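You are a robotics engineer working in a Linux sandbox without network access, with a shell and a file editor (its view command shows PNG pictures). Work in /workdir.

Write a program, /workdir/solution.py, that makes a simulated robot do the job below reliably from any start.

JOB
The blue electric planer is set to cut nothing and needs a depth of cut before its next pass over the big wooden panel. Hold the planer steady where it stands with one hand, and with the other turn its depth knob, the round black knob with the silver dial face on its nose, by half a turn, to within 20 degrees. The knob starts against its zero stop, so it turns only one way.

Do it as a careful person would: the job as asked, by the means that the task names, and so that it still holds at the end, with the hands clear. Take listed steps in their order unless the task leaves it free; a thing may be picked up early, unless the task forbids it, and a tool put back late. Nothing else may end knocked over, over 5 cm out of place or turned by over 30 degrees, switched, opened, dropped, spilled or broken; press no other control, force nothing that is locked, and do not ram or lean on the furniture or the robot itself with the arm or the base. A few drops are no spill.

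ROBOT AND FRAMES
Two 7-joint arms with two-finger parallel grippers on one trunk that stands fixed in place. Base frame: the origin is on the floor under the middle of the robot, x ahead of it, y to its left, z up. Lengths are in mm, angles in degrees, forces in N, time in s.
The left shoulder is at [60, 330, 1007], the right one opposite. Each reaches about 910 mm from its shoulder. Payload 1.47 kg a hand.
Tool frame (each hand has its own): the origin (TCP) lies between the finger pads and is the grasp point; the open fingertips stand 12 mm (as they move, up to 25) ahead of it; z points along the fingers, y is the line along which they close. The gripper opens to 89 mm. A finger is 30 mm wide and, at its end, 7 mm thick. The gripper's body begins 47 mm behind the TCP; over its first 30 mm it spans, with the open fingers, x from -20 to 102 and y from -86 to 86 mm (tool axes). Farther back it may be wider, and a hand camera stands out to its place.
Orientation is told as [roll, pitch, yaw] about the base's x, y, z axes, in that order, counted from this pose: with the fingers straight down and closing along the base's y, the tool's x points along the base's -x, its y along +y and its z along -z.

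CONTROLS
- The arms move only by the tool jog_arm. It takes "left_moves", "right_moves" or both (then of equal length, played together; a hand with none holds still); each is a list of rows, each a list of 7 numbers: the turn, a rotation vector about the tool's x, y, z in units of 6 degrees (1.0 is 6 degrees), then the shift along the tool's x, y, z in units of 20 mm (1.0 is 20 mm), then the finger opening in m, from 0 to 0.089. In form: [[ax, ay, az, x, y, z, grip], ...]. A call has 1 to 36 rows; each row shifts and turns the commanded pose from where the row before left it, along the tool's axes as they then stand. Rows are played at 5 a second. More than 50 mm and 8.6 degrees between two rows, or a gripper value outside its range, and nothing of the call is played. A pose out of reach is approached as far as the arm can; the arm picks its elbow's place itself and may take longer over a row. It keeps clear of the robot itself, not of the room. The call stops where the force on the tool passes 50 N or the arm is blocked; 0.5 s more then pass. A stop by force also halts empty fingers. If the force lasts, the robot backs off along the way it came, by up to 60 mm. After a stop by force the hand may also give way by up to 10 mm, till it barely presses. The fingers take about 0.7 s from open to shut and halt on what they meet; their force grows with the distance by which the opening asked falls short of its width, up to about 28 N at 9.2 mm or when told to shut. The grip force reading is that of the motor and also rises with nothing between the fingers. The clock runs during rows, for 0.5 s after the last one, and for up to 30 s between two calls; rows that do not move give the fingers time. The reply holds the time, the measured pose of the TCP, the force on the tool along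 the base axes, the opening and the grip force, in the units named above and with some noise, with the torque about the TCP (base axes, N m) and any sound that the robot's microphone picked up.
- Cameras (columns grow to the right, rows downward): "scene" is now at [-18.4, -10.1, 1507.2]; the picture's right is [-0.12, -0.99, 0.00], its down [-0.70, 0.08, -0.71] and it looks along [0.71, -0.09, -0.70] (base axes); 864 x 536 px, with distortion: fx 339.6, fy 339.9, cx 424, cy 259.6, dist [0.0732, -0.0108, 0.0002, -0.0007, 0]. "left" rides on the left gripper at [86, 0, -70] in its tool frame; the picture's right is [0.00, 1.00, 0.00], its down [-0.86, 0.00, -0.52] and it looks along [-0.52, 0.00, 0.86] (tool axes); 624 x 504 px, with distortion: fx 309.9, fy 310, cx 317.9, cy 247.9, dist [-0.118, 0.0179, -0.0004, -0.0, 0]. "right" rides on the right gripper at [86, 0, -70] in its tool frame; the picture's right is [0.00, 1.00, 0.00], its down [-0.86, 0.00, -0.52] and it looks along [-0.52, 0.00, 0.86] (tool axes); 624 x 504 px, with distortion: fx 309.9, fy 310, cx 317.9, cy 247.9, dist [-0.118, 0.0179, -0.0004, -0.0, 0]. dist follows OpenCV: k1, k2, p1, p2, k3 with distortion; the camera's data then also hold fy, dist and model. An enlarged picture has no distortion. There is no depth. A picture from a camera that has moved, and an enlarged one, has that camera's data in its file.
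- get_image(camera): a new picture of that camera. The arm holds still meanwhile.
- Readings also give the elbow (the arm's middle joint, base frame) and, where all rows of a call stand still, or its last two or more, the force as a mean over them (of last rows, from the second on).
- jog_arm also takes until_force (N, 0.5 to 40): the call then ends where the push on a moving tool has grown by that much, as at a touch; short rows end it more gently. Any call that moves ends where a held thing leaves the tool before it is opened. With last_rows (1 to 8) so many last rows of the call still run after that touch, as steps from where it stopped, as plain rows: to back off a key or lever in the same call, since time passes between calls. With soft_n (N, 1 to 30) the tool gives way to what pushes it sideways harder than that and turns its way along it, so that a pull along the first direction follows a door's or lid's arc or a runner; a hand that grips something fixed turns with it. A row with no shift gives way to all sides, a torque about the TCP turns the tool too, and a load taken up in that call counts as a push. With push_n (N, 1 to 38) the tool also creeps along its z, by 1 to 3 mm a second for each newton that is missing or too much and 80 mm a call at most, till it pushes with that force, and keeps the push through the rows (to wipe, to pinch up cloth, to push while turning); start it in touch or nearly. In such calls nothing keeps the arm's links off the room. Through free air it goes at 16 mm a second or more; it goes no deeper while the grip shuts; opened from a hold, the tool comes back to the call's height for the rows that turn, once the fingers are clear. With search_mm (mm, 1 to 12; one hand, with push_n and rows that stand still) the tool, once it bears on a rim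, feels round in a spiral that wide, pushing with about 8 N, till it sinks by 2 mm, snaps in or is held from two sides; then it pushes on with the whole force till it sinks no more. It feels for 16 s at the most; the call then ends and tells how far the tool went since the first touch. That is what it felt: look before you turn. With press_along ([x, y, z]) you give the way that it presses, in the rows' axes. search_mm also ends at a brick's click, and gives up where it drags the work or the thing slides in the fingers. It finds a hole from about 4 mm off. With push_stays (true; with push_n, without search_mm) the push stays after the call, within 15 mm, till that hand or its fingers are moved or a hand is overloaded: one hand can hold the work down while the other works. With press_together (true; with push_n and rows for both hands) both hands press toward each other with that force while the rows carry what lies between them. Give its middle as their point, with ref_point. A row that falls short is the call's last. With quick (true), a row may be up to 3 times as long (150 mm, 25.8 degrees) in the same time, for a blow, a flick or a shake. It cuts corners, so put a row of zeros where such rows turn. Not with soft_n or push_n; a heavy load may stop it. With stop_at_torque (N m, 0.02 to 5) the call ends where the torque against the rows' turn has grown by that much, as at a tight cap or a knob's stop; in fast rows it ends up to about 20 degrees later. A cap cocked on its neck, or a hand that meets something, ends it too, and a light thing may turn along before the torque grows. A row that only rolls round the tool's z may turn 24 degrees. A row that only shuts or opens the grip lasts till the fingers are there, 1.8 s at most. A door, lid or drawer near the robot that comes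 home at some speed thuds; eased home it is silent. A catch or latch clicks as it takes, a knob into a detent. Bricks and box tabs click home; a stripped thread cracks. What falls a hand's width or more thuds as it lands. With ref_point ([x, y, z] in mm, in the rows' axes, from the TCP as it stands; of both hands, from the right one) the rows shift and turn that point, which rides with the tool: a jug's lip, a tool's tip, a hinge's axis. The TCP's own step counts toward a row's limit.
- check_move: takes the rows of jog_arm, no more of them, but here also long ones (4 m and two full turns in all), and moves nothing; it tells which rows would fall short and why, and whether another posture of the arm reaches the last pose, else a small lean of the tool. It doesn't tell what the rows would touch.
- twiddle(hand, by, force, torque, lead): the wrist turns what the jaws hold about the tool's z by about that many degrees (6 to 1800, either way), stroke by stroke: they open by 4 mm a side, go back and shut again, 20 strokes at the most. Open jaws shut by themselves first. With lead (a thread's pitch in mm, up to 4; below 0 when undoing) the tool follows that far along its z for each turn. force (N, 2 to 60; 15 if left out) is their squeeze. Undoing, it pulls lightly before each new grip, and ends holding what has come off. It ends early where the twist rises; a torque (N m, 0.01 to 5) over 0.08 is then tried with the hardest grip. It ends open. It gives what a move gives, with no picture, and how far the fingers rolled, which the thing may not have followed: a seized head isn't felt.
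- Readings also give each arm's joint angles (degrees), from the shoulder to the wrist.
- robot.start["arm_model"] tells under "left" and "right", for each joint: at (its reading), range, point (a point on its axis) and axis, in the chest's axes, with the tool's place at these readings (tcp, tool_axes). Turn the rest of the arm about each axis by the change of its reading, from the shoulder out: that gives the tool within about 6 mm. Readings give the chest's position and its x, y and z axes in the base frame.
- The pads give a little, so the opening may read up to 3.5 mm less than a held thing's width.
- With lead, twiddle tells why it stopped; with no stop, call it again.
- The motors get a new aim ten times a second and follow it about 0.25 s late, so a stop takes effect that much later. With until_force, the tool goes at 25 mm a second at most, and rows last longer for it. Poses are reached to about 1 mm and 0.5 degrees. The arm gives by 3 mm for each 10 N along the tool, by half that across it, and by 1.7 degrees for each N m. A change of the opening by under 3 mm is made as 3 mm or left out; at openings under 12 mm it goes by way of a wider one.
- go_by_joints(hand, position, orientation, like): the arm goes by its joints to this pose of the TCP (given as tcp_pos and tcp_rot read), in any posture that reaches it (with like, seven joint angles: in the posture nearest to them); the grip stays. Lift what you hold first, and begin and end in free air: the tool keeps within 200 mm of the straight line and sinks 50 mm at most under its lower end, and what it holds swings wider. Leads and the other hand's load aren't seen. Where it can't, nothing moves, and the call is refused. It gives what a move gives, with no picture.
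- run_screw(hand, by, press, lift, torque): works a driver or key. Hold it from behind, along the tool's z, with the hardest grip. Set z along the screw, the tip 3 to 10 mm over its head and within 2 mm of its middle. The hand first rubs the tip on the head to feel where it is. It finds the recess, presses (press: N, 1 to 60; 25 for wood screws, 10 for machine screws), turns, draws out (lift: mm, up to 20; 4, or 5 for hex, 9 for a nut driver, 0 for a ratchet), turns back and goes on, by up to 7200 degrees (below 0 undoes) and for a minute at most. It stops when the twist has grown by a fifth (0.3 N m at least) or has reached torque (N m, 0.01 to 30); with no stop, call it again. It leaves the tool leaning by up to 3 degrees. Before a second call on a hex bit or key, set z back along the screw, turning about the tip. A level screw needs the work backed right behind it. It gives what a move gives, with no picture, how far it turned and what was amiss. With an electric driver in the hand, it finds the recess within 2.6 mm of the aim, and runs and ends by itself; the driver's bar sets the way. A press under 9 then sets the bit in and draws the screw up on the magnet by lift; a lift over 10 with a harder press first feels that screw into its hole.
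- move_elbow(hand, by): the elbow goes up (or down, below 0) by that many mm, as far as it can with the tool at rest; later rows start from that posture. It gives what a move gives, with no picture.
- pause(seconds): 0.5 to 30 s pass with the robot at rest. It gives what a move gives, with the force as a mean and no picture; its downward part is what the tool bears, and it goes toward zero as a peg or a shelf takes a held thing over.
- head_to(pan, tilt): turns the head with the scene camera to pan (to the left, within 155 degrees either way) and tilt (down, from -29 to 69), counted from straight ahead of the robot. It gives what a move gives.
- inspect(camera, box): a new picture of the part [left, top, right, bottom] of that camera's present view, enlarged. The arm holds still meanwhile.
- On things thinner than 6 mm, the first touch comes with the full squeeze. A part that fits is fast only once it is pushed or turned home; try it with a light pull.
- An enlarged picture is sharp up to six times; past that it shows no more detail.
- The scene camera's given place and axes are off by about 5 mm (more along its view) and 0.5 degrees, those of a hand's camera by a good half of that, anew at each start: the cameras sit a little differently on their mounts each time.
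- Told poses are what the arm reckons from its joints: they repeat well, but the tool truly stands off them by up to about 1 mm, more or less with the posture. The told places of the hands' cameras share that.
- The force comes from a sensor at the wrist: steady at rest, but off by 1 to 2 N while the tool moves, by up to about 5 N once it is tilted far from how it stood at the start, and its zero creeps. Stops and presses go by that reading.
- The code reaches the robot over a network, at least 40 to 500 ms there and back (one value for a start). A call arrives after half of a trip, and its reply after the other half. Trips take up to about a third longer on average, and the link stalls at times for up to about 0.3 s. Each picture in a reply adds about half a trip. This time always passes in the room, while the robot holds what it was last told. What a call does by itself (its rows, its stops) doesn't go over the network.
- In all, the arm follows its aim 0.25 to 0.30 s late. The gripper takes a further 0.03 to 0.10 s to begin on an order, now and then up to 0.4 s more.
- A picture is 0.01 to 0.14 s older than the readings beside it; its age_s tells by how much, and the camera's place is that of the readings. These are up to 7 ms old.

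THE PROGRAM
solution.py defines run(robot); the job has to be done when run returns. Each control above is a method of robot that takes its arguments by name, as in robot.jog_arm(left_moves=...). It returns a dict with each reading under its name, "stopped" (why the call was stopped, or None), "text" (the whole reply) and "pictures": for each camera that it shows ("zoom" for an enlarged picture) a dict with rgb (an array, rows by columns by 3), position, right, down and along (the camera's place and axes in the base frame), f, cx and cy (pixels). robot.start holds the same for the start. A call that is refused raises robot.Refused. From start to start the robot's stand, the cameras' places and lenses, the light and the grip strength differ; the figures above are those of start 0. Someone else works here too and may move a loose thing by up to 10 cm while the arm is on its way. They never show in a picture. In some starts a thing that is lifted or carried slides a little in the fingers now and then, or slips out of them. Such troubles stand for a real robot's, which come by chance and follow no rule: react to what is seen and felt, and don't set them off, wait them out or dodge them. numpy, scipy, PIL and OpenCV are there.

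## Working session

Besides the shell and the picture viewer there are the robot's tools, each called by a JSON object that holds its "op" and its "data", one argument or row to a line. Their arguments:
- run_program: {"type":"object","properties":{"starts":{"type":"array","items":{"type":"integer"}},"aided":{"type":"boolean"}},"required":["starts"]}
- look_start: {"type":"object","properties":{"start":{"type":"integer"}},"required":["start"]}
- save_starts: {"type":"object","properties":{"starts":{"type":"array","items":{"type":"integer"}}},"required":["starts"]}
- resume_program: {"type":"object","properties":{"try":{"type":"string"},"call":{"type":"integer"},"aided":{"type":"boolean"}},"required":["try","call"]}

Start 0 reads:
time: 0.0
left_tcp_pos: [352.9, 169.5, 1121.3]
left_tcp_rot: [0.0, 0.0, 0.0]
left_wrist_force: [0.0, 0.0, 0.0]
left_ft_torque: [0.0, 0.0, 0.0]
left_width: 88.8
left_grip_force: 0.0
left_joint angles: [74.6, -33.4, -31.3, 116.4, -16.6, 92.9, -133.1]
left_elbow: [53.1, 457.0, 1276.0]
right_tcp_pos: [380.0, -94.3, 1130.9]
right_tcp_rot: [0.0, 0.0, 0.0]
right_wrist_force: [0.0, 0.0, 0.0]
right_ft_torque: [0.0, 0.0, 0.0]
right_width: 88.8
right_grip_force: 0.0
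right_joint angles: [48.7, -14.6, -10.2, 104.9, -2.6, 89.5, -141.2]
right_elbow: [51.0, -353.9, 1304.2]
chest position: [0.1, -0.2, 1007.0]
chest axes: [[1.0, 0.0, 0.0], [0.0, 1.0, 0.0], [0.0, 0.0, 1.0]]
head pan, tilt: [-6.9, 44.6]
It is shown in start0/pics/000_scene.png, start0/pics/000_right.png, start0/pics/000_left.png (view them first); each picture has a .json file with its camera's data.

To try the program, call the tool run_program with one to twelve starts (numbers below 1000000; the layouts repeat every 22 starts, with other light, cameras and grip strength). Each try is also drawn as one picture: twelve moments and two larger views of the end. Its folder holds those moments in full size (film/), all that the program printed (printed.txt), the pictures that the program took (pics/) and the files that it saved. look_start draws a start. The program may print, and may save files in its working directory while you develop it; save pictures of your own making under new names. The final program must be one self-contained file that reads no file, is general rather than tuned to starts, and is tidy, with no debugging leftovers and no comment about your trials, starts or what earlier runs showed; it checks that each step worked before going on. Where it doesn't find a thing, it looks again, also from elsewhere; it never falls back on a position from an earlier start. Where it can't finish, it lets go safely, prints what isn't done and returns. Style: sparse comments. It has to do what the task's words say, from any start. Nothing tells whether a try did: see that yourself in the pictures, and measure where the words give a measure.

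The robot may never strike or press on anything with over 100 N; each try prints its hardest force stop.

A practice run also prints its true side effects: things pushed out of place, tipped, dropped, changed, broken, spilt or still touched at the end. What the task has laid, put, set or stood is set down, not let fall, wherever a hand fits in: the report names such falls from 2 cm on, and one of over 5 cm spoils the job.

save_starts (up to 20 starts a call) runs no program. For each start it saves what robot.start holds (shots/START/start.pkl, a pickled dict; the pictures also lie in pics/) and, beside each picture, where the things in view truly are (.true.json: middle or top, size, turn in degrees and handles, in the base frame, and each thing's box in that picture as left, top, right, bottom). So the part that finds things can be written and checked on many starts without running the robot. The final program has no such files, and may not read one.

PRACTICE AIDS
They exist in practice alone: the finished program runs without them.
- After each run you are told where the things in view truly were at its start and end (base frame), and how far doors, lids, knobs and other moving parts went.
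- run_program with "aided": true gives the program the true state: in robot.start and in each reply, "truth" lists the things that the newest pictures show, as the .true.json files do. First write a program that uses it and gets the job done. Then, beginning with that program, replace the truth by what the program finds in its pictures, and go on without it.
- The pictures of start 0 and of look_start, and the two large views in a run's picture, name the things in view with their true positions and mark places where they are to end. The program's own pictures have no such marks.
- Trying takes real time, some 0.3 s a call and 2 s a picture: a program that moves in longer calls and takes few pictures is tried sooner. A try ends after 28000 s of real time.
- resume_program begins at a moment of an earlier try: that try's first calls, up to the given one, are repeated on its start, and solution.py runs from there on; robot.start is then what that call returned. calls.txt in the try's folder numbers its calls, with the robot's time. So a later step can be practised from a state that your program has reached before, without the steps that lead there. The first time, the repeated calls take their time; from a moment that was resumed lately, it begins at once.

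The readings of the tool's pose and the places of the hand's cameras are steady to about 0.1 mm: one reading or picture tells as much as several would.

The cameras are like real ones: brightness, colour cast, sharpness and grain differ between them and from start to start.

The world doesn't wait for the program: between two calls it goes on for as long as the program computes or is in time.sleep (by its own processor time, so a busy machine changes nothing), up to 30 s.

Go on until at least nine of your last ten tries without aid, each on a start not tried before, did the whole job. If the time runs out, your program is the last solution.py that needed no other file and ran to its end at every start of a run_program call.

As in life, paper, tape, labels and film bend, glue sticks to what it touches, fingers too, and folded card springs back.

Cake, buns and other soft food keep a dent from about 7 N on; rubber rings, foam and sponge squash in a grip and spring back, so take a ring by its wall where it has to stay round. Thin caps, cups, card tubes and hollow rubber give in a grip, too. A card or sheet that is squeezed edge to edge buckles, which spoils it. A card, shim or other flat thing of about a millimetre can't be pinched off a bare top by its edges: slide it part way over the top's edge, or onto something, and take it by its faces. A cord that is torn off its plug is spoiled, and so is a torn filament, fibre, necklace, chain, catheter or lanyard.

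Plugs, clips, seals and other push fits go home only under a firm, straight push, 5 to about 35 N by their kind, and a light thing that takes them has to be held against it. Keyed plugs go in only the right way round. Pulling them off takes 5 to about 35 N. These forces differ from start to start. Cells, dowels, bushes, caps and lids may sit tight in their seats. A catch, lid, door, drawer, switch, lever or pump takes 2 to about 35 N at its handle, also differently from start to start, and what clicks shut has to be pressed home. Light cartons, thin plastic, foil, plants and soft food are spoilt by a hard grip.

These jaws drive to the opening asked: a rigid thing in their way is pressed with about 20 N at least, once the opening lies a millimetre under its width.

```bash
cd /workdir; ls -laR . | head -50; cat start0/pics/*.json
```

```text
.:
total 16
drwxr-xr-x  4 agent agent 4096 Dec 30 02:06 .
drwxr-xr-x 22 root  root  4096 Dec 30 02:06 ..
drwxr-xr-x  2 agent agent 4096 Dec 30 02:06 pics
drwxr-xr-x  3 agent agent 4096 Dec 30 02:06 start0

./pics:
total 8
drwxr-xr-x 2 agent agent 4096 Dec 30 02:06 .
drwxr-xr-x 4 agent agent 4096 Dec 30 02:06 ..

./start0:
total 12
drwxr-xr-x 3 agent agent 4096 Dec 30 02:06 .
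drwxr-xr-x 4 agent agent 4096 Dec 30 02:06 ..
drwxr-xr-x 2 agent agent 4096 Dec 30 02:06 pics

./start0/pics:
total 1364
drwxr-xr-x 2 agent agent   4096 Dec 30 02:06 .
drwxr-xr-x 3 agent agent   4096 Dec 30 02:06 ..
-rw-r--r-- 1 agent agent    269 Jan  1  1970 000_left.json
-rw-r--r-- 1 agent agent 395787 Jan  1  1970 000_left.png
-rw-r--r-- 1 agent agent    270 Jan  1  1970 000_right.json
-rw-r--r-- 1 agent agent 430311 Jan  1  1970 000_right.png
-rw-r--r-- 1 agent agent    276 Jan  1  1970 000_scene.json
-rw-r--r-- 1 agent agent 542679 Jan  1  1970 000_scene.png
{"position": [266.3, 169.5, 1190.5], "right": [-0.0001, 1.0, 0.0012], "down": [0.8557, -0.0005, 0.5175], "along": [0.5175, 0.001, -0.8557], "f": 309.9, "cx": 317.9, "cy": 247.9, "fy": 310.0, "dist": [-0.118, 0.0179, -0.0004, -0.0, 0], "model": "radial", "age_s": 0.033}{"position": [293.5, -93.6, 1201.8], "right": [-0.0002, 1.0, 0.0004], "down": [0.8559, -0.0001, 0.5173], "along": [0.5173, 0.0005, -0.8559], "f": 309.9, "cx": 317.9, "cy": 247.9, "fy": 310.0, "dist": [-0.118, 0.0179, -0.0004, -0.0, 0], "model": "radial", "age_s": 0.025}{"position": [-18.4, -10.1, 1507.2], "right": [-0.1198, -0.9928, 0.0], "down": [-0.6971, 0.0841, -0.7121], "along": [0.7069, -0.0853, -0.7021], "f": 339.6, "cx": 424.0, "cy": 259.6, "fy": 339.9, "dist": [0.0732, -0.0108, 0.0002, -0.0007, 0], "model": "radial", "age_s": 0.028}
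```

View /workdir/start0/pics/000_scene.png

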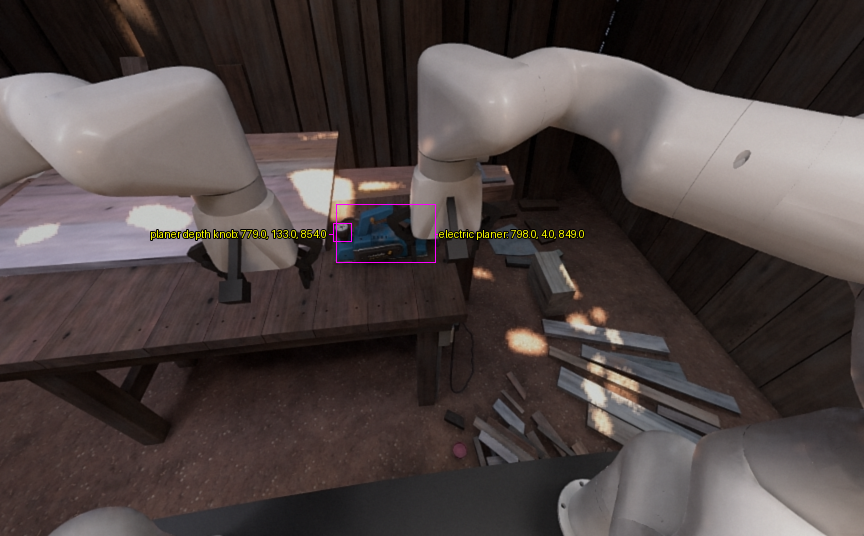

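View /workdir/start0/pics/000_right.png

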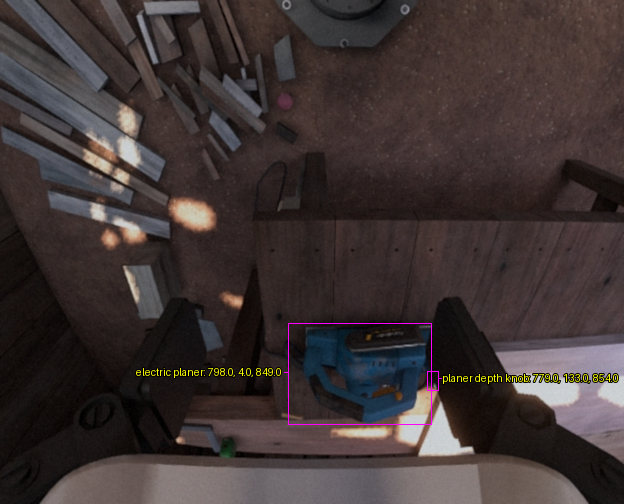

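View /workdir/start0/pics/000_left.png

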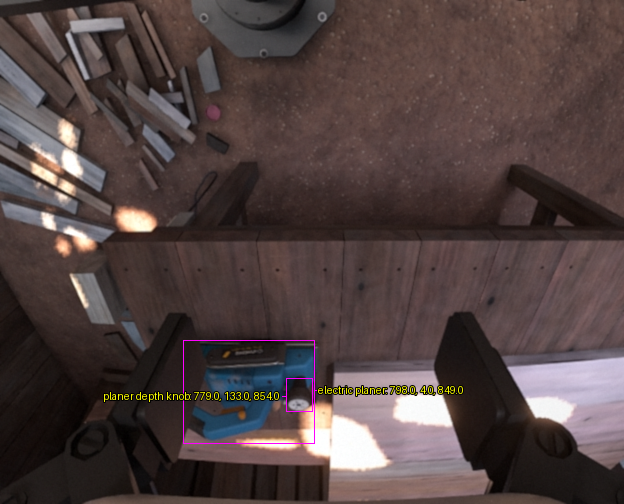

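{"op": "save_starts", "data": {
  "starts": [0,1,2,3,4,5,6,7,8,9,10,11,12,13,14,15,16,17,18,19]
}}

```text
shots/0: start.pkl, pics/000_scene.true.json, pics/000_right.true.json, pics/000_left.true.json
shots/1: start.pkl, pics/000_scene.true.json, pics/000_right.true.json, pics/000_left.true.json
shots/2: start.pkl, pics/000_scene.true.json, pics/000_right.true.json, pics/000_left.true.json
shots/3: start.pkl, pics/000_scene.true.json, pics/000_right.true.json, pics/000_left.true.json
shots/4: start.pkl, pics/000_scene.true.json, pics/000_right.true.json, pics/000_left.true.json
shots/5: start.pkl, pics/000_scene.true.json, pics/000_right.true.json, pics/000_left.true.json
shots/6: start.pkl, pics/000_scene.true.json, pics/000_right.true.json, pics/000_left.true.json
shots/7: start.pkl, pics/000_scene.true.json, pics/000_right.true.json, pics/000_left.true.json
shots/8: start.pkl, pics/000_scene.true.json, pics/000_right.true.json, pics/000_left.true.json
shots/9: start.pkl, pics/000_scene.true.json, pics/000_right.true.json, pics/000_left.true.json
shots/10: start.pkl, pics/000_scene.true.json, pics/000_right.true.json, pics/000_left.true.json
shots/11: start.pkl, pics/000_scene.true.json, pics/000_right.true.json, pics/000_left.true.json
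shots/12: start.pkl, pics/000_scene.true.json, pics/000_right.true.json, pics/000_left.true.json
shots/13: start.pkl, pics/000_scene.true.json, pics/000_right.true.json, pics/000_left.true.json
shots/14: start.pkl, pics/000_scene.true.json, pics/000_right.true.json, pics/000_left.true.json
shots/15: start.pkl, pics/000_scene.true.json, pics/000_right.true.json, pics/000_left.true.json
shots/16: start.pkl, pics/000_scene.true.json, pics/000_right.true.json, pics/000_left.true.json
shots/17: start.pkl, pics/000_scene.true.json, pics/000_right.true.json, pics/000_left.true.json
shots/18: start.pkl, pics/000_scene.true.json, pics/000_right.true.json, pics/000_left.true.json
shots/19: start.pkl, pics/000_scene.true.json, pics/000_right.true.json, pics/000_left.true.json
```

{"op": "save_starts", "data": {
  "starts": [20,21,22,23,24,25]
}}

```text
shots/20: start.pkl, pics/000_scene.true.json, pics/000_right.true.json, pics/000_left.true.json
shots/21: start.pkl, pics/000_scene.true.json, pics/000_right.true.json, pics/000_left.true.json
shots/22: start.pkl, pics/000_scene.true.json, pics/000_right.true.json, pics/000_left.true.json
shots/23: start.pkl, pics/000_scene.true.json, pics/000_right.true.json, pics/000_left.true.json
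shots/24: start.pkl, pics/000_scene.true.json, pics/000_right.true.json, pics/000_left.true.json
shots/25: start.pkl, pics/000_scene.true.json, pics/000_right.true.json, pics/000_left.true.json
```

```bash
cd /workdir; cat shots/0/pics/*.true.json; echo; nproc; free -g; python3 -c "
import pickle,numpy as np
np.set_printoptions(suppress=True,precision=2,linewidth=200)
s=pickle.load(open('shots/0/start.pkl','rb'))
for k,v in s.items():
    if k=='pictures':
        for c,p in v.items(): print(c,{a:(b.shape if hasattr(b,'shape') and b.ndim>1 else b) for a,b in p.items()})
    else: print(k,repr(v))
"; pip list 2>/dev/null
```

```text
{"time_s": 0.0, "things": [{"name": "electric planer", "centre": [798.0, 4.0, 849.0], "size": [311.0, 155.0, 178.0], "yaw": -90.0, "tilt": 0, "foot_top_z": [760.0, 938.0], "handles": [[779.0, -40.0, 906.0]], "box": [183, 340, 314, 443]}, {"name": "planer depth knob", "centre": [779.0, 133.0, 854.0], "handles": [[779.0, 133.0, 862.0]], "moves": "turns", "axis": [0.0, 0.0, 1.0], "pivot": [779.0, 133.0, 850.0], "now": 0.0, "shut_open": [0.0, 300.0], "box": [286, 378, 312, 411]}]}{"time_s": 0.0, "things": [{"name": "electric planer", "centre": [798.0, 4.0, 849.0], "size": [311.0, 155.0, 178.0], "yaw": -90.0, "tilt": 0, "foot_top_z": [760.0, 938.0], "handles": [[779.0, -40.0, 906.0]], "box": [288, 323, 431, 424]}, {"name": "planer depth knob", "centre": [779.0, 133.0, 854.0], "handles": [[779.0, 133.0, 862.0]], "moves": "turns", "axis": [0.0, 0.0, 1.0], "pivot": [779.0, 133.0, 850.0], "now": 0.0, "shut_open": [0.0, 300.0], "box": [427, 371, 438, 390]}]}{"time_s": 0.0, "things": [{"name": "electric planer", "centre": [798.0, 4.0, 849.0], "size": [311.0, 155.0, 178.0], "yaw": -90.0, "tilt": 0, "foot_top_z": [760.0, 938.0], "handles": [[779.0, -40.0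, 906.0]], "box": [336, 204, 435, 262]}, {"name": "planer depth knob", "centre": [779.0, 133.0, 854.0], "handles": [[779.0, 133.0, 862.0]], "moves": "turns", "axis": [0.0, 0.0, 1.0], "pivot": [779.0, 133.0, 850.0], "now": 0.0, "shut_open": [0.0, 300.0], "box": [333, 223, 351, 241]}]}
2
               total        used        free      shared  buff/cache   available
Mem:               3           0           3           0           0           3
Swap:              0           0           0
stopped None
text 'time: 0.0\nleft_tcp_pos: [352.9, 169.5, 1121.3]\nleft_tcp_rot: [0.0, 0.0, 0.0]\nleft_wrist_force: [0.0, 0.0, 0.0]\nleft_ft_torque: [0.0, 0.0, 0.0]\nleft_width: 88.8\nleft_grip_force: 0.0\nleft_joint angles: [74.6, -33.4, -31.3, 116.4, -16.6, 92.9, -133.1]\nleft_elbow: [53.1, 457.0, 1276.0]\nright_tcp_pos: [380.0, -94.3, 1130.9]\nright_tcp_rot: [0.0, 0.0, 0.0]\nright_wrist_force: [0.0, 0.0, 0.0]\nright_ft_torque: [0.0, 0.0, 0.0]\nright_width: 88.8\nright_grip_force: 0.0\nright_joint angles: [48.7, -14.6, -10.2, 104.9, -2.6, 89.5, -141.2]\nright_elbow: [51.0, -353.9, 1304.2]\nchest position: [0.1, -0.2, 1007.0]\nchest axes: [[1.0, 0.0, 0.0], [0.0, 1.0, 0.0], [0.0, 0.0, 1.0]]\nhead pan, tilt: [-6.9, 44.6]'
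time 0.0
left_tcp_pos [352.9, 169.5, 1121.3]
left_tcp_rot [0.0, 0.0, 0.0]
left_wrist_force [0.0, 0.0, 0.0]
left_ft_torque [0.0, 0.0, 0.0]
left_width 88.8
left_grip_force 0.0
left_joint angles [74.6, -33.4, -31.3, 116.4, -16.6, 92.9, -133.1]
left_elbow [53.1, 457.0, 1276.0]
right_tcp_pos [380.0, -94.3, 1130.9]
right_tcp_rot [0.0, 0.0, 0.0]
right_wrist_force [0.0, 0.0, 0.0]
right_ft_torque [0.0, 0.0, 0.0]
right_width 88.8
right_grip_force 0.0
right_joint angles [48.7, -14.6, -10.2, 104.9, -2.6, 89.5, -141.2]
right_elbow [51.0, -353.9, 1304.2]
chest position [0.1, -0.2, 1007.0]
chest axes [[1.0, 0.0, 0.0], [0.0, 1.0, 0.0], [0.0, 0.0, 1.0]]
head pan, tilt [-6.9, 44.6]
scene {'position': array([ -18.4,  -10.1, 1507.2]), 'right': array([-0.12, -0.99,  0.  ]), 'down': array([-0.7 ,  0.08, -0.71]), 'along': array([ 0.71, -0.09, -0.7 ]), 'f': 339.6, 'cx': 424.0, 'cy': 259.6, 'fy': 339.9, 'dist': array([ 0.07, -0.01,  0.  , -0.  ,  0.  ]), 'model': 'radial', 'age_s': 0.028, 'rgb': (536, 864, 3)}
right {'position': array([ 293.5,  -93.6, 1201.8]), 'right': array([-0.,  1.,  0.]), 'down': array([ 0.86, -0.  ,  0.52]), 'along': array([ 0.52,  0.  , -0.86]), 'f': 309.9, 'cx': 317.9, 'cy': 247.9, 'fy': 310.0, 'dist': array([-0.12,  0.02, -0.  , -0.  ,  0.  ]), 'model': 'radial', 'age_s': 0.025, 'rgb': (504, 624, 3)}
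left {'position': array([ 266.3,  169.5, 1190.5]), 'right': array([-0.,  1.,  0.]), 'down': array([ 0.86, -0.  ,  0.52]), 'along': array([ 0.52,  0.  , -0.86]), 'f': 309.9, 'cx': 317.9, 'cy': 247.9, 'fy': 310.0, 'dist': array([-0.12,  0.02, -0.  , -0.  ,  0.  ]), 'model': 'radial', 'age_s': 0.033, 'rgb': (504, 624, 3)}
arm_model {'left': {'at': [74.58, -33.38, -31.26, 116.36, -16.6, 92.92, -133.13], 'range': [[-175.0, 175.0], [-116.0, 118.0], [-175.0, 175.0], [-3.0, 181.0], [-175.0, 175.0], [-95.0, 178.0], [-175.0, 175.0]], 'point': [[60.0, 330.0, 0.0], [60.0, 330.0, 0.0], [17.1, 485.4, 244.7], [53.4, 456.5, 269.4], [301.0, 224.9, 360.9], [301.0, 224.9, 360.9], [352.9, 169.5, 263.9]], 'axis': [[0.0, 0.0, -1.0], [0.964, 0.2659, 0.0], [0.1463, -0.5304, -0.835], [0.7089, 0.645, -0.2855], [-0.6832, 0.7284, -0.0507], [0.7294, 0.6841, -0.0002], [0.0003, 0.0, 1.0]], 'slides': [False, False, False, False, False, False, False], 'tcp': [352.9, 169.5, 114.1], 'tool_axes': [[-1.0, -0.0006, 0.0003], [-0.0006, 1.0, 0.0], [-0.0003, 0.0, -1.0]]}, 'right': {'at': [48.68, -14.6, -10.23, 104.93, -2.57, 89.5, -141.24], 'range': [[-175.0, 175.0], [-116.0, 118.0], [-175.0, 175.0], [-3.0, 181.0], [-175.0, 175.0], [-95.0, 178.0], [-175.0, 175.0]], 'point': [[60.0, -330.0, 0.0], [60.0, -330.0, 0.0], [11.2, -385.5, 283.5], [51.2, -354.1, 296.6], [320.9, -141.8, 370.7], [320.9, -141.8, 370.7], [380.1, -94.2, 273.7]], 'axis': [[0.0, 0.0, 1.0], [-0.751, 0.6603, 0.0], [-0.1665, -0.1893, 0.9677], [-0.6255, 0.7789, 0.0448], [0.7794, 0.6265, -0.0095], [-0.6265, 0.7794, 0.0], [-0.0007, -0.0006, -1.0]], 'slides': [False, False, False, False, False, False, False], 'tcp': [380.0, -94.3, 123.9], 'tool_axes': [[-1.0, -0.0005, 0.0007], [-0.0005, 1.0, -0.0006], [-0.0007, -0.0006, -1.0]]}}
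```

```bash
cd /workdir; python3 -c "
import json,pickle
for i in range(26):
    s=pickle.load(open(f'shots/{i}/start.pkl','rb'))
    print(i, s['left_tcp_pos'], s['right_tcp_pos'], s['head pan, tilt'], s['chest position'])
    seen={}
    for c in ['scene','left','right']:
        t=json.load(open(f'shots/{i}/pics/000_{c}.true.json'))
        for o in (t if isinstance(t,list) else t.get('things',t)):
            seen.setdefault(o['name'],o)
    for o in seen.values(): print('   ',{k:v for k,v in o.items() if k!='box'})
"
```

```text
0 [352.9, 169.5, 1121.3] [380.0, -94.3, 1130.9] [-6.9, 44.6] [0.1, -0.2, 1007.0]
    {'name': 'electric planer', 'centre': [798.0, 4.0, 849.0], 'size': [311.0, 155.0, 178.0], 'yaw': -90.0, 'tilt': 0, 'foot_top_z': [760.0, 938.0], 'handles': [[779.0, -40.0, 906.0]]}
    {'name': 'planer depth knob', 'centre': [779.0, 133.0, 854.0], 'handles': [[779.0, 133.0, 862.0]], 'moves': 'turns', 'axis': [0.0, 0.0, 1.0], 'pivot': [779.0, 133.0, 850.0], 'now': 0.0, 'shut_open': [0.0, 300.0]}
1 [360.0, 154.5, 1139.6] [351.8, -171.5, 1128.4] [-27.1, 52.8] [0.1, 0.1, 1007.0]
    {'name': 'electric planer', 'centre': [748.0, -96.0, 849.0], 'size': [311.0, 155.0, 178.0], 'yaw': -90.0, 'tilt': 0, 'foot_top_z': [760.0, 938.0], 'handles': [[729.0, -140.0, 906.0]]}
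    {'name': 'planer depth knob', 'centre': [729.0, 33.0, 854.0], 'handles': [[729.0, 33.0, 862.0]], 'moves': 'turns', 'axis': [0.0, 0.0, 1.0], 'pivot': [729.0, 33.0, 850.0], 'now': 0.0, 'shut_open': [0.0, 300.0]}
    {'name': 'planer lock-on button', 'centre': [711.0, -60.0, 905.0], 'handles': [[706.0, -60.0, 905.0]], 'moves': 'slides', 'axis': [1.0, 0.0, 0.0], 'now': -0.0, 'shut_open': [0.0, 4.0]}
2 [348.2, 179.1, 1154.4] [368.0, -134.5, 1175.4] [4.8, 32.2] [0.0, -0.1, 1006.9]
    {'name': 'electric planer', 'centre': [798.0, -96.0, 849.0], 'size': [311.0, 155.0, 178.0], 'yaw': -90.0, 'tilt': 0, 'foot_top_z': [760.0, 938.0], 'handles': [[779.0, -140.0, 906.0]]}
    {'name': 'planer depth knob', 'centre': [779.0, 33.0, 854.0], 'handles': [[779.0, 33.0, 862.0]], 'moves': 'turns', 'axis': [0.0, 0.0, 1.0], 'pivot': [779.0, 33.0, 850.0], 'now': 0.0, 'shut_open': [0.0, 300.0]}
3 [410.5, 213.9, 1177.6] [354.9, -165.6, 1200.9] [13.2, 45.4] [-0.0, -0.1, 1007.0]
    {'name': 'electric planer', 'centre': [798.0, -46.0, 849.0], 'size': [311.0, 155.0, 178.0], 'yaw': -90.0, 'tilt': 0, 'foot_top_z': [760.0, 938.0], 'handles': [[779.0, -90.0, 906.0]]}
    {'name': 'planer depth knob', 'centre': [779.0, 83.0, 854.0], 'handles': [[779.0, 83.0, 862.0]], 'moves': 'turns', 'axis': [0.0, 0.0, 1.0], 'pivot': [779.0, 83.0, 850.0], 'now': 0.0, 'shut_open': [0.0, 300.0]}
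4 [346.2, 183.9, 1196.9] [372.1, -122.4, 1168.2] [-3.9, 48.8] [-0.1, -0.1, 1006.9]
    {'name': 'electric planer', 'centre': [748.0, -46.0, 849.0], 'size': [311.0, 155.0, 178.0], 'yaw': -90.0, 'tilt': 0, 'foot_top_z': [760.0, 938.0], 'handles': [[729.0, -90.0, 906.0]]}
    {'name': 'planer depth knob', 'centre': [729.0, 83.0, 854.0], 'handles': [[729.0, 83.0, 862.0]], 'moves': 'turns', 'axis': [0.0, 0.0, 1.0], 'pivot': [729.0, 83.0, 850.0], 'now': 0.0, 'shut_open': [0.0, 300.0]}
    {'name': 'planer lock-on button', 'centre': [711.0, -10.0, 905.0], 'handles': [[706.0, -10.0, 905.0]], 'moves': 'slides', 'axis': [1.0, 0.0, 0.0], 'now': -0.0, 'shut_open': [0.0, 4.0]}
5 [331.6, 208.1, 1172.3] [373.1, -117.4, 1170.0] [-17.7, 40.7] [0.0, -0.1, 1007.0]
    {'name': 'electric planer', 'centre': [798.0, 4.0, 849.0], 'size': [311.0, 155.0, 178.0], 'yaw': -90.0, 'tilt': 0, 'foot_top_z': [760.0, 938.0], 'handles': [[779.0, -40.0, 906.0]]}
    {'name': 'planer depth knob', 'centre': [779.0, 133.0, 854.0], 'handles': [[779.0, 133.0, 862.0]], 'moves': 'turns', 'axis': [0.0, 0.0, 1.0], 'pivot': [779.0, 133.0, 850.0], 'now': 0.0, 'shut_open': [0.0, 300.0]}
6 [373.1, 120.2, 1121.2] [367.9, -135.0, 1192.5] [12.5, 44.5] [0.1, -0.0, 1007.1]
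    {'name': 'electric planer', 'centre': [748.0, -96.0, 849.0], 'size': [311.0, 155.0, 178.0], 'yaw': -90.0, 'tilt': 0, 'foot_top_z': [760.0, 938.0], 'handles': [[729.0, -140.0, 906.0]]}
    {'name': 'planer depth knob', 'centre': [729.0, 33.0, 854.0], 'handles': [[729.0, 33.0, 862.0]], 'moves': 'turns', 'axis': [0.0, 0.0, 1.0], 'pivot': [729.0, 33.0, 850.0], 'now': 0.0, 'shut_open': [0.0, 300.0]}
    {'name': 'planer lock-on button', 'centre': [711.0, -60.0, 905.0], 'handles': [[706.0, -60.0, 905.0]], 'moves': 'slides', 'axis': [1.0, 0.0, 0.0], 'now': -0.0, 'shut_open': [0.0, 4.0]}
7 [355.9, 163.1, 1163.7] [343.2, -187.5, 1157.9] [1.6, 43.9] [-0.1, -0.0, 1007.1]
    {'name': 'electric planer', 'centre': [798.0, -96.0, 849.0], 'size': [311.0, 155.0, 178.0], 'yaw': -90.0, 'tilt': 0, 'foot_top_z': [760.0, 938.0], 'handles': [[779.0, -140.0, 906.0]]}
    {'name': 'planer depth knob', 'centre': [779.0, 33.0, 854.0], 'handles': [[779.0, 33.0, 862.0]], 'moves': 'turns', 'axis': [0.0, 0.0, 1.0], 'pivot': [779.0, 33.0, 850.0], 'now': 0.0, 'shut_open': [0.0, 300.0]}
8 [345.5, 184.4, 1193.8] [360.6, -152.9, 1163.5] [13.6, 37.2] [-0.1, -0.1, 1007.1]
    {'name': 'electric planer', 'centre': [798.0, -46.0, 849.0], 'size': [311.0, 155.0, 178.0], 'yaw': -90.0, 'tilt': 0, 'foot_top_z': [760.0, 938.0], 'handles': [[779.0, -90.0, 906.0]]}
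    {'name': 'planer depth knob', 'centre': [779.0, 83.0, 854.0], 'handles': [[779.0, 83.0, 862.0]], 'moves': 'turns', 'axis': [0.0, 0.0, 1.0], 'pivot': [779.0, 83.0, 850.0], 'now': 0.0, 'shut_open': [0.0, 300.0]}
9 [363.5, 144.7, 1205.8] [371.6, -124.3, 1222.6] [5.1, 48.6] [-0.2, -0.1, 1007.1]
    {'name': 'electric planer', 'centre': [748.0, -46.0, 849.0], 'size': [311.0, 155.0, 178.0], 'yaw': -90.0, 'tilt': 0, 'foot_top_z': [760.0, 938.0], 'handles': [[729.0, -90.0, 906.0]]}
    {'name': 'planer depth knob', 'centre': [729.0, 83.0, 854.0], 'handles': [[729.0, 83.0, 862.0]], 'moves': 'turns', 'axis': [0.0, 0.0, 1.0], 'pivot': [729.0, 83.0, 850.0], 'now': 0.0, 'shut_open': [0.0, 300.0]}
10 [343.2, 187.7, 1226.5] [369.5, -129.3, 1121.4] [1.7, 31.1] [0.0, 0.1, 1007.0]
    {'name': 'electric planer', 'centre': [798.0, 4.0, 849.0], 'size': [311.0, 155.0, 178.0], 'yaw': -90.0, 'tilt': 0, 'foot_top_z': [760.0, 938.0], 'handles': [[779.0, -40.0, 906.0]]}
    {'name': 'planer depth knob', 'centre': [779.0, 133.0, 854.0], 'handles': [[779.0, 133.0, 862.0]], 'moves': 'turns', 'axis': [0.0, 0.0, 1.0], 'pivot': [779.0, 133.0, 850.0], 'now': 0.0, 'shut_open': [0.0, 300.0]}
11 [347.0, 181.6, 1128.5] [361.1, -152.1, 1128.8] [-0.2, 51.6] [0.0, 0.1, 1007.1]
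    {'name': 'electric planer', 'centre': [748.0, -96.0, 849.0], 'size': [311.0, 155.0, 178.0], 'yaw': -90.0, 'tilt': 0, 'foot_top_z': [760.0, 938.0], 'handles': [[729.0, -140.0, 906.0]]}
    {'name': 'planer depth knob', 'centre': [729.0, 33.0, 854.0], 'handles': [[729.0, 33.0, 862.0]], 'moves': 'turns', 'axis': [0.0, 0.0, 1.0], 'pivot': [729.0, 33.0, 850.0], 'now': 0.0, 'shut_open': [0.0, 300.0]}
    {'name': 'planer lock-on button', 'centre': [711.0, -60.0, 905.0], 'handles': [[706.0, -60.0, 905.0]], 'moves': 'slides', 'axis': [1.0, 0.0, 0.0], 'now': -0.0, 'shut_open': [0.0, 4.0]}
    {'name': 'planer trigger', 'centre': [729.0, -82.0, 892.0], 'handles': [[729.0, -82.0, 883.0]], 'moves': 'slides', 'axis': [0.0, 0.27, 0.96], 'now': -0.0, 'shut_open': [0.0, 7.0]}
12 [361.1, 150.5, 1169.1] [349.9, -606.6, 1122.3] [-2.3, 49.0] [-0.0, 0.1, 1007.0]
    {'name': 'electric planer', 'centre': [798.0, -96.0, 849.0], 'size': [311.0, 155.0, 178.0], 'yaw': -90.0, 'tilt': 0, 'foot_top_z': [760.0, 938.0], 'handles': [[779.0, -140.0, 906.0]]}
    {'name': 'planer depth knob', 'centre': [779.0, 33.0, 854.0], 'handles': [[779.0, 33.0, 862.0]], 'moves': 'turns', 'axis': [0.0, 0.0, 1.0], 'pivot': [779.0, 33.0, 850.0], 'now': 0.0, 'shut_open': [0.0, 300.0]}
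13 [364.1, 144.3, 1218.7] [356.0, -163.4, 1159.1] [-12.8, 52.8] [-0.1, -0.0, 1007.0]
    {'name': 'electric planer', 'centre': [798.0, -46.0, 849.0], 'size': [311.0, 155.0, 178.0], 'yaw': -90.0, 'tilt': 0, 'foot_top_z': [760.0, 938.0], 'handles': [[779.0, -90.0, 906.0]]}
    {'name': 'planer depth knob', 'centre': [779.0, 83.0, 854.0], 'handles': [[779.0, 83.0, 862.0]], 'moves': 'turns', 'axis': [0.0, 0.0, 1.0], 'pivot': [779.0, 83.0, 850.0], 'now': 0.0, 'shut_open': [0.0, 300.0]}
14 [360.1, 153.0, 1156.0] [376.0, -108.4, 1210.0] [-0.4, 52.5] [0.1, -0.1, 1007.0]
    {'name': 'electric planer', 'centre': [748.0, -46.0, 849.0], 'size': [311.0, 155.0, 178.0], 'yaw': -90.0, 'tilt': 0, 'foot_top_z': [760.0, 938.0], 'handles': [[729.0, -90.0, 906.0]]}
    {'name': 'planer depth knob', 'centre': [729.0, 83.0, 854.0], 'handles': [[729.0, 83.0, 862.0]], 'moves': 'turns', 'axis': [0.0, 0.0, 1.0], 'pivot': [729.0, 83.0, 850.0], 'now': 0.0, 'shut_open': [0.0, 300.0]}
15 [352.2, 170.0, 1147.0] [379.8, -96.3, 1187.4] [18.3, 46.4] [0.0, -0.0, 1007.0]
    {'name': 'electric planer', 'centre': [798.0, 4.0, 849.0], 'size': [311.0, 155.0, 178.0], 'yaw': -90.0, 'tilt': 0, 'foot_top_z': [760.0, 938.0], 'handles': [[779.0, -40.0, 906.0]]}
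    {'name': 'planer depth knob', 'centre': [779.0, 133.0, 854.0], 'handles': [[779.0, 133.0, 862.0]], 'moves': 'turns', 'axis': [0.0, 0.0, 1.0], 'pivot': [779.0, 133.0, 850.0], 'now': 0.0, 'shut_open': [0.0, 300.0]}
16 [358.8, 156.9, 1159.8] [344.8, -186.2, 1217.0] [2.6, 45.8] [0.0, 0.0, 1007.2]
    {'name': 'electric planer', 'centre': [748.0, -96.0, 849.0], 'size': [311.0, 155.0, 178.0], 'yaw': -90.0, 'tilt': 0, 'foot_top_z': [760.0, 938.0], 'handles': [[729.0, -140.0, 906.0]]}
    {'name': 'planer depth knob', 'centre': [729.0, 33.0, 854.0], 'handles': [[729.0, 33.0, 862.0]], 'moves': 'turns', 'axis': [0.0, 0.0, 1.0], 'pivot': [729.0, 33.0, 850.0], 'now': 0.0, 'shut_open': [0.0, 300.0]}
17 [358.7, 157.5, 1230.8] [348.9, -178.0, 1135.6] [-10.9, 32.6] [-0.1, -0.0, 1006.9]
    {'name': 'electric planer', 'centre': [798.0, -96.0, 849.0], 'size': [311.0, 155.0, 178.0], 'yaw': -90.0, 'tilt': 0, 'foot_top_z': [760.0, 938.0], 'handles': [[779.0, -140.0, 906.0]]}
    {'name': 'planer depth knob', 'centre': [779.0, 33.0, 854.0], 'handles': [[779.0, 33.0, 862.0]], 'moves': 'turns', 'axis': [0.0, 0.0, 1.0], 'pivot': [779.0, 33.0, 850.0], 'now': 0.0, 'shut_open': [0.0, 300.0]}
18 [361.0, 150.2, 1142.8] [361.6, -150.5, 1147.6] [11.2, 43.5] [-0.0, -0.0, 1006.9]
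    {'name': 'electric planer', 'centre': [798.0, -46.0, 849.0], 'size': [311.0, 155.0, 178.0], 'yaw': -90.0, 'tilt': 0, 'foot_top_z': [760.0, 938.0], 'handles': [[779.0, -90.0, 906.0]]}
    {'name': 'planer depth knob', 'centre': [779.0, 83.0, 854.0], 'handles': [[779.0, 83.0, 862.0]], 'moves': 'turns', 'axis': [0.0, 0.0, 1.0], 'pivot': [779.0, 83.0, 850.0], 'now': 0.0, 'shut_open': [0.0, 300.0]}
19 [347.1, 181.3, 1174.3] [359.2, -156.2, 1196.2] [2.1, 32.8] [0.0, -0.1, 1007.2]
    {'name': 'electric planer', 'centre': [748.0, -46.0, 849.0], 'size': [311.0, 155.0, 178.0], 'yaw': -90.0, 'tilt': 0, 'foot_top_z': [760.0, 938.0], 'handles': [[729.0, -90.0, 906.0]]}
    {'name': 'planer depth knob', 'centre': [729.0, 83.0, 854.0], 'handles': [[729.0, 83.0, 862.0]], 'moves': 'turns', 'axis': [0.0, 0.0, 1.0], 'pivot': [729.0, 83.0, 850.0], 'now': 0.0, 'shut_open': [0.0, 300.0]}
20 [371.7, 123.6, 1217.3] [357.7, -160.6, 1153.8] [1.7, 52.6] [-0.0, 0.0, 1007.0]
    {'name': 'electric planer', 'centre': [748.0, -96.0, 849.0], 'size': [311.0, 155.0, 178.0], 'yaw': -90.0, 'tilt': 0, 'foot_top_z': [760.0, 938.0], 'handles': [[729.0, -140.0, 906.0]]}
    {'name': 'planer depth knob', 'centre': [729.0, 33.0, 854.0], 'handles': [[729.0, 33.0, 862.0]], 'moves': 'turns', 'axis': [0.0, 0.0, 1.0], 'pivot': [729.0, 33.0, 850.0], 'now': 0.0, 'shut_open': [0.0, 300.0]}
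    {'name': 'planer lock-on button', 'centre': [711.0, -60.0, 905.0], 'handles': [[706.0, -60.0, 905.0]], 'moves': 'slides', 'axis': [1.0, 0.0, 0.0], 'now': -0.0, 'shut_open': [0.0, 4.0]}
21 [354.9, 165.8, 1224.1] [364.7, -142.6, 1207.5] [0.0, 33.9] [-0.1, 0.0, 1007.1]
    {'name': 'electric planer', 'centre': [798.0, -96.0, 849.0], 'size': [311.0, 155.0, 178.0], 'yaw': -90.0, 'tilt': 0, 'foot_top_z': [760.0, 938.0], 'handles': [[779.0, -140.0, 906.0]]}
    {'name': 'planer depth knob', 'centre': [779.0, 33.0, 854.0], 'handles': [[779.0, 33.0, 862.0]], 'moves': 'turns', 'axis': [0.0, 0.0, 1.0], 'pivot': [779.0, 33.0, 850.0], 'now': 0.0, 'shut_open': [0.0, 300.0]}
22 [328.5, 213.2, 1191.3] [368.3, -133.4, 1220.7] [-8.3, 39.7] [-0.1, 0.0, 1006.8]
    {'name': 'electric planer', 'centre': [798.0, 4.0, 849.0], 'size': [311.0, 155.0, 178.0], 'yaw': -90.0, 'tilt': 0, 'foot_top_z': [760.0, 938.0], 'handles': [[779.0, -40.0, 906.0]]}
    {'name': 'planer depth knob', 'centre': [779.0, 133.0, 854.0], 'handles': [[779.0, 133.0, 862.0]], 'moves': 'turns', 'axis': [0.0, 0.0, 1.0], 'pivot': [779.0, 133.0, 850.0], 'now': 0.0, 'shut_open': [0.0, 300.0]}
23 [348.0, 179.4, 1164.6] [366.0, -139.2, 1211.5] [1.6, 39.1] [0.0, -0.1, 1007.1]
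    {'name': 'electric planer', 'centre': [748.0, -96.0, 849.0], 'size': [311.0, 155.0, 178.0], 'yaw': -90.0, 'tilt': 0, 'foot_top_z': [760.0, 938.0], 'handles': [[729.0, -140.0, 906.0]]}
    {'name': 'planer depth knob', 'centre': [729.0, 33.0, 854.0], 'handles': [[729.0, 33.0, 862.0]], 'moves': 'turns', 'axis': [0.0, 0.0, 1.0], 'pivot': [729.0, 33.0, 850.0], 'now': 0.0, 'shut_open': [0.0, 300.0]}
24 [355.0, 165.1, 1159.9] [346.2, -182.8, 1166.6] [-16.1, 44.3] [-0.1, -0.1, 1007.0]
    {'name': 'electric planer', 'centre': [798.0, -96.0, 849.0], 'size': [311.0, 155.0, 178.0], 'yaw': -90.0, 'tilt': 0, 'foot_top_z': [760.0, 938.0], 'handles': [[779.0, -140.0, 906.0]]}
    {'name': 'planer depth knob', 'centre': [779.0, 33.0, 854.0], 'handles': [[779.0, 33.0, 862.0]], 'moves': 'turns', 'axis': [0.0, 0.0, 1.0], 'pivot': [779.0, 33.0, 850.0], 'now': 0.0, 'shut_open': [0.0, 300.0]}
25 [350.4, 174.5, 1187.5] [365.2, -141.2, 1228.3] [12.4, 42.1] [-0.1, 0.1, 1006.9]
    {'name': 'electric planer', 'centre': [798.0, -46.0, 849.0], 'size': [311.0, 155.0, 178.0], 'yaw': -90.0, 'tilt': 0, 'foot_top_z': [760.0, 938.0], 'handles': [[779.0, -90.0, 906.0]]}
    {'name': 'planer depth knob', 'centre': [779.0, 83.0, 854.0], 'handles': [[779.0, 83.0, 862.0]], 'moves': 'turns', 'axis': [0.0, 0.0, 1.0], 'pivot': [779.0, 83.0, 850.0], 'now': 0.0, 'shut_open': [0.0, 300.0]}
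```

```bash
cd /workdir; python3 -c "
from PIL import Image
W=Image.new('RGB',(864*2,536*3))
for k,i in enumerate([1,2,3,4,12,17]):
    W.paste(Image.open(f'shots/{i}/pics/000_scene.png'),(864*(k%2),536*(k//2)))
W.save('pics/m_scene.png')
"; python3 -c "import cv2,scipy,numpy;print(cv2.__version__,scipy.__version__,numpy.__version__)"; python3 -c "import matplotlib; print(matplotlib.__version__)"; python3 --version
```

```text
4.12.0 1.16.1 2.3.5
Python 3.13.15Traceback (most recent call last):
  File "<string>", line 1, in <module>
    import matplotlib; print(matplotlib.__version__)
    ^^^^^^^^^^^^^^^^^
ModuleNotFoundError: No module named 'matplotlib'
```

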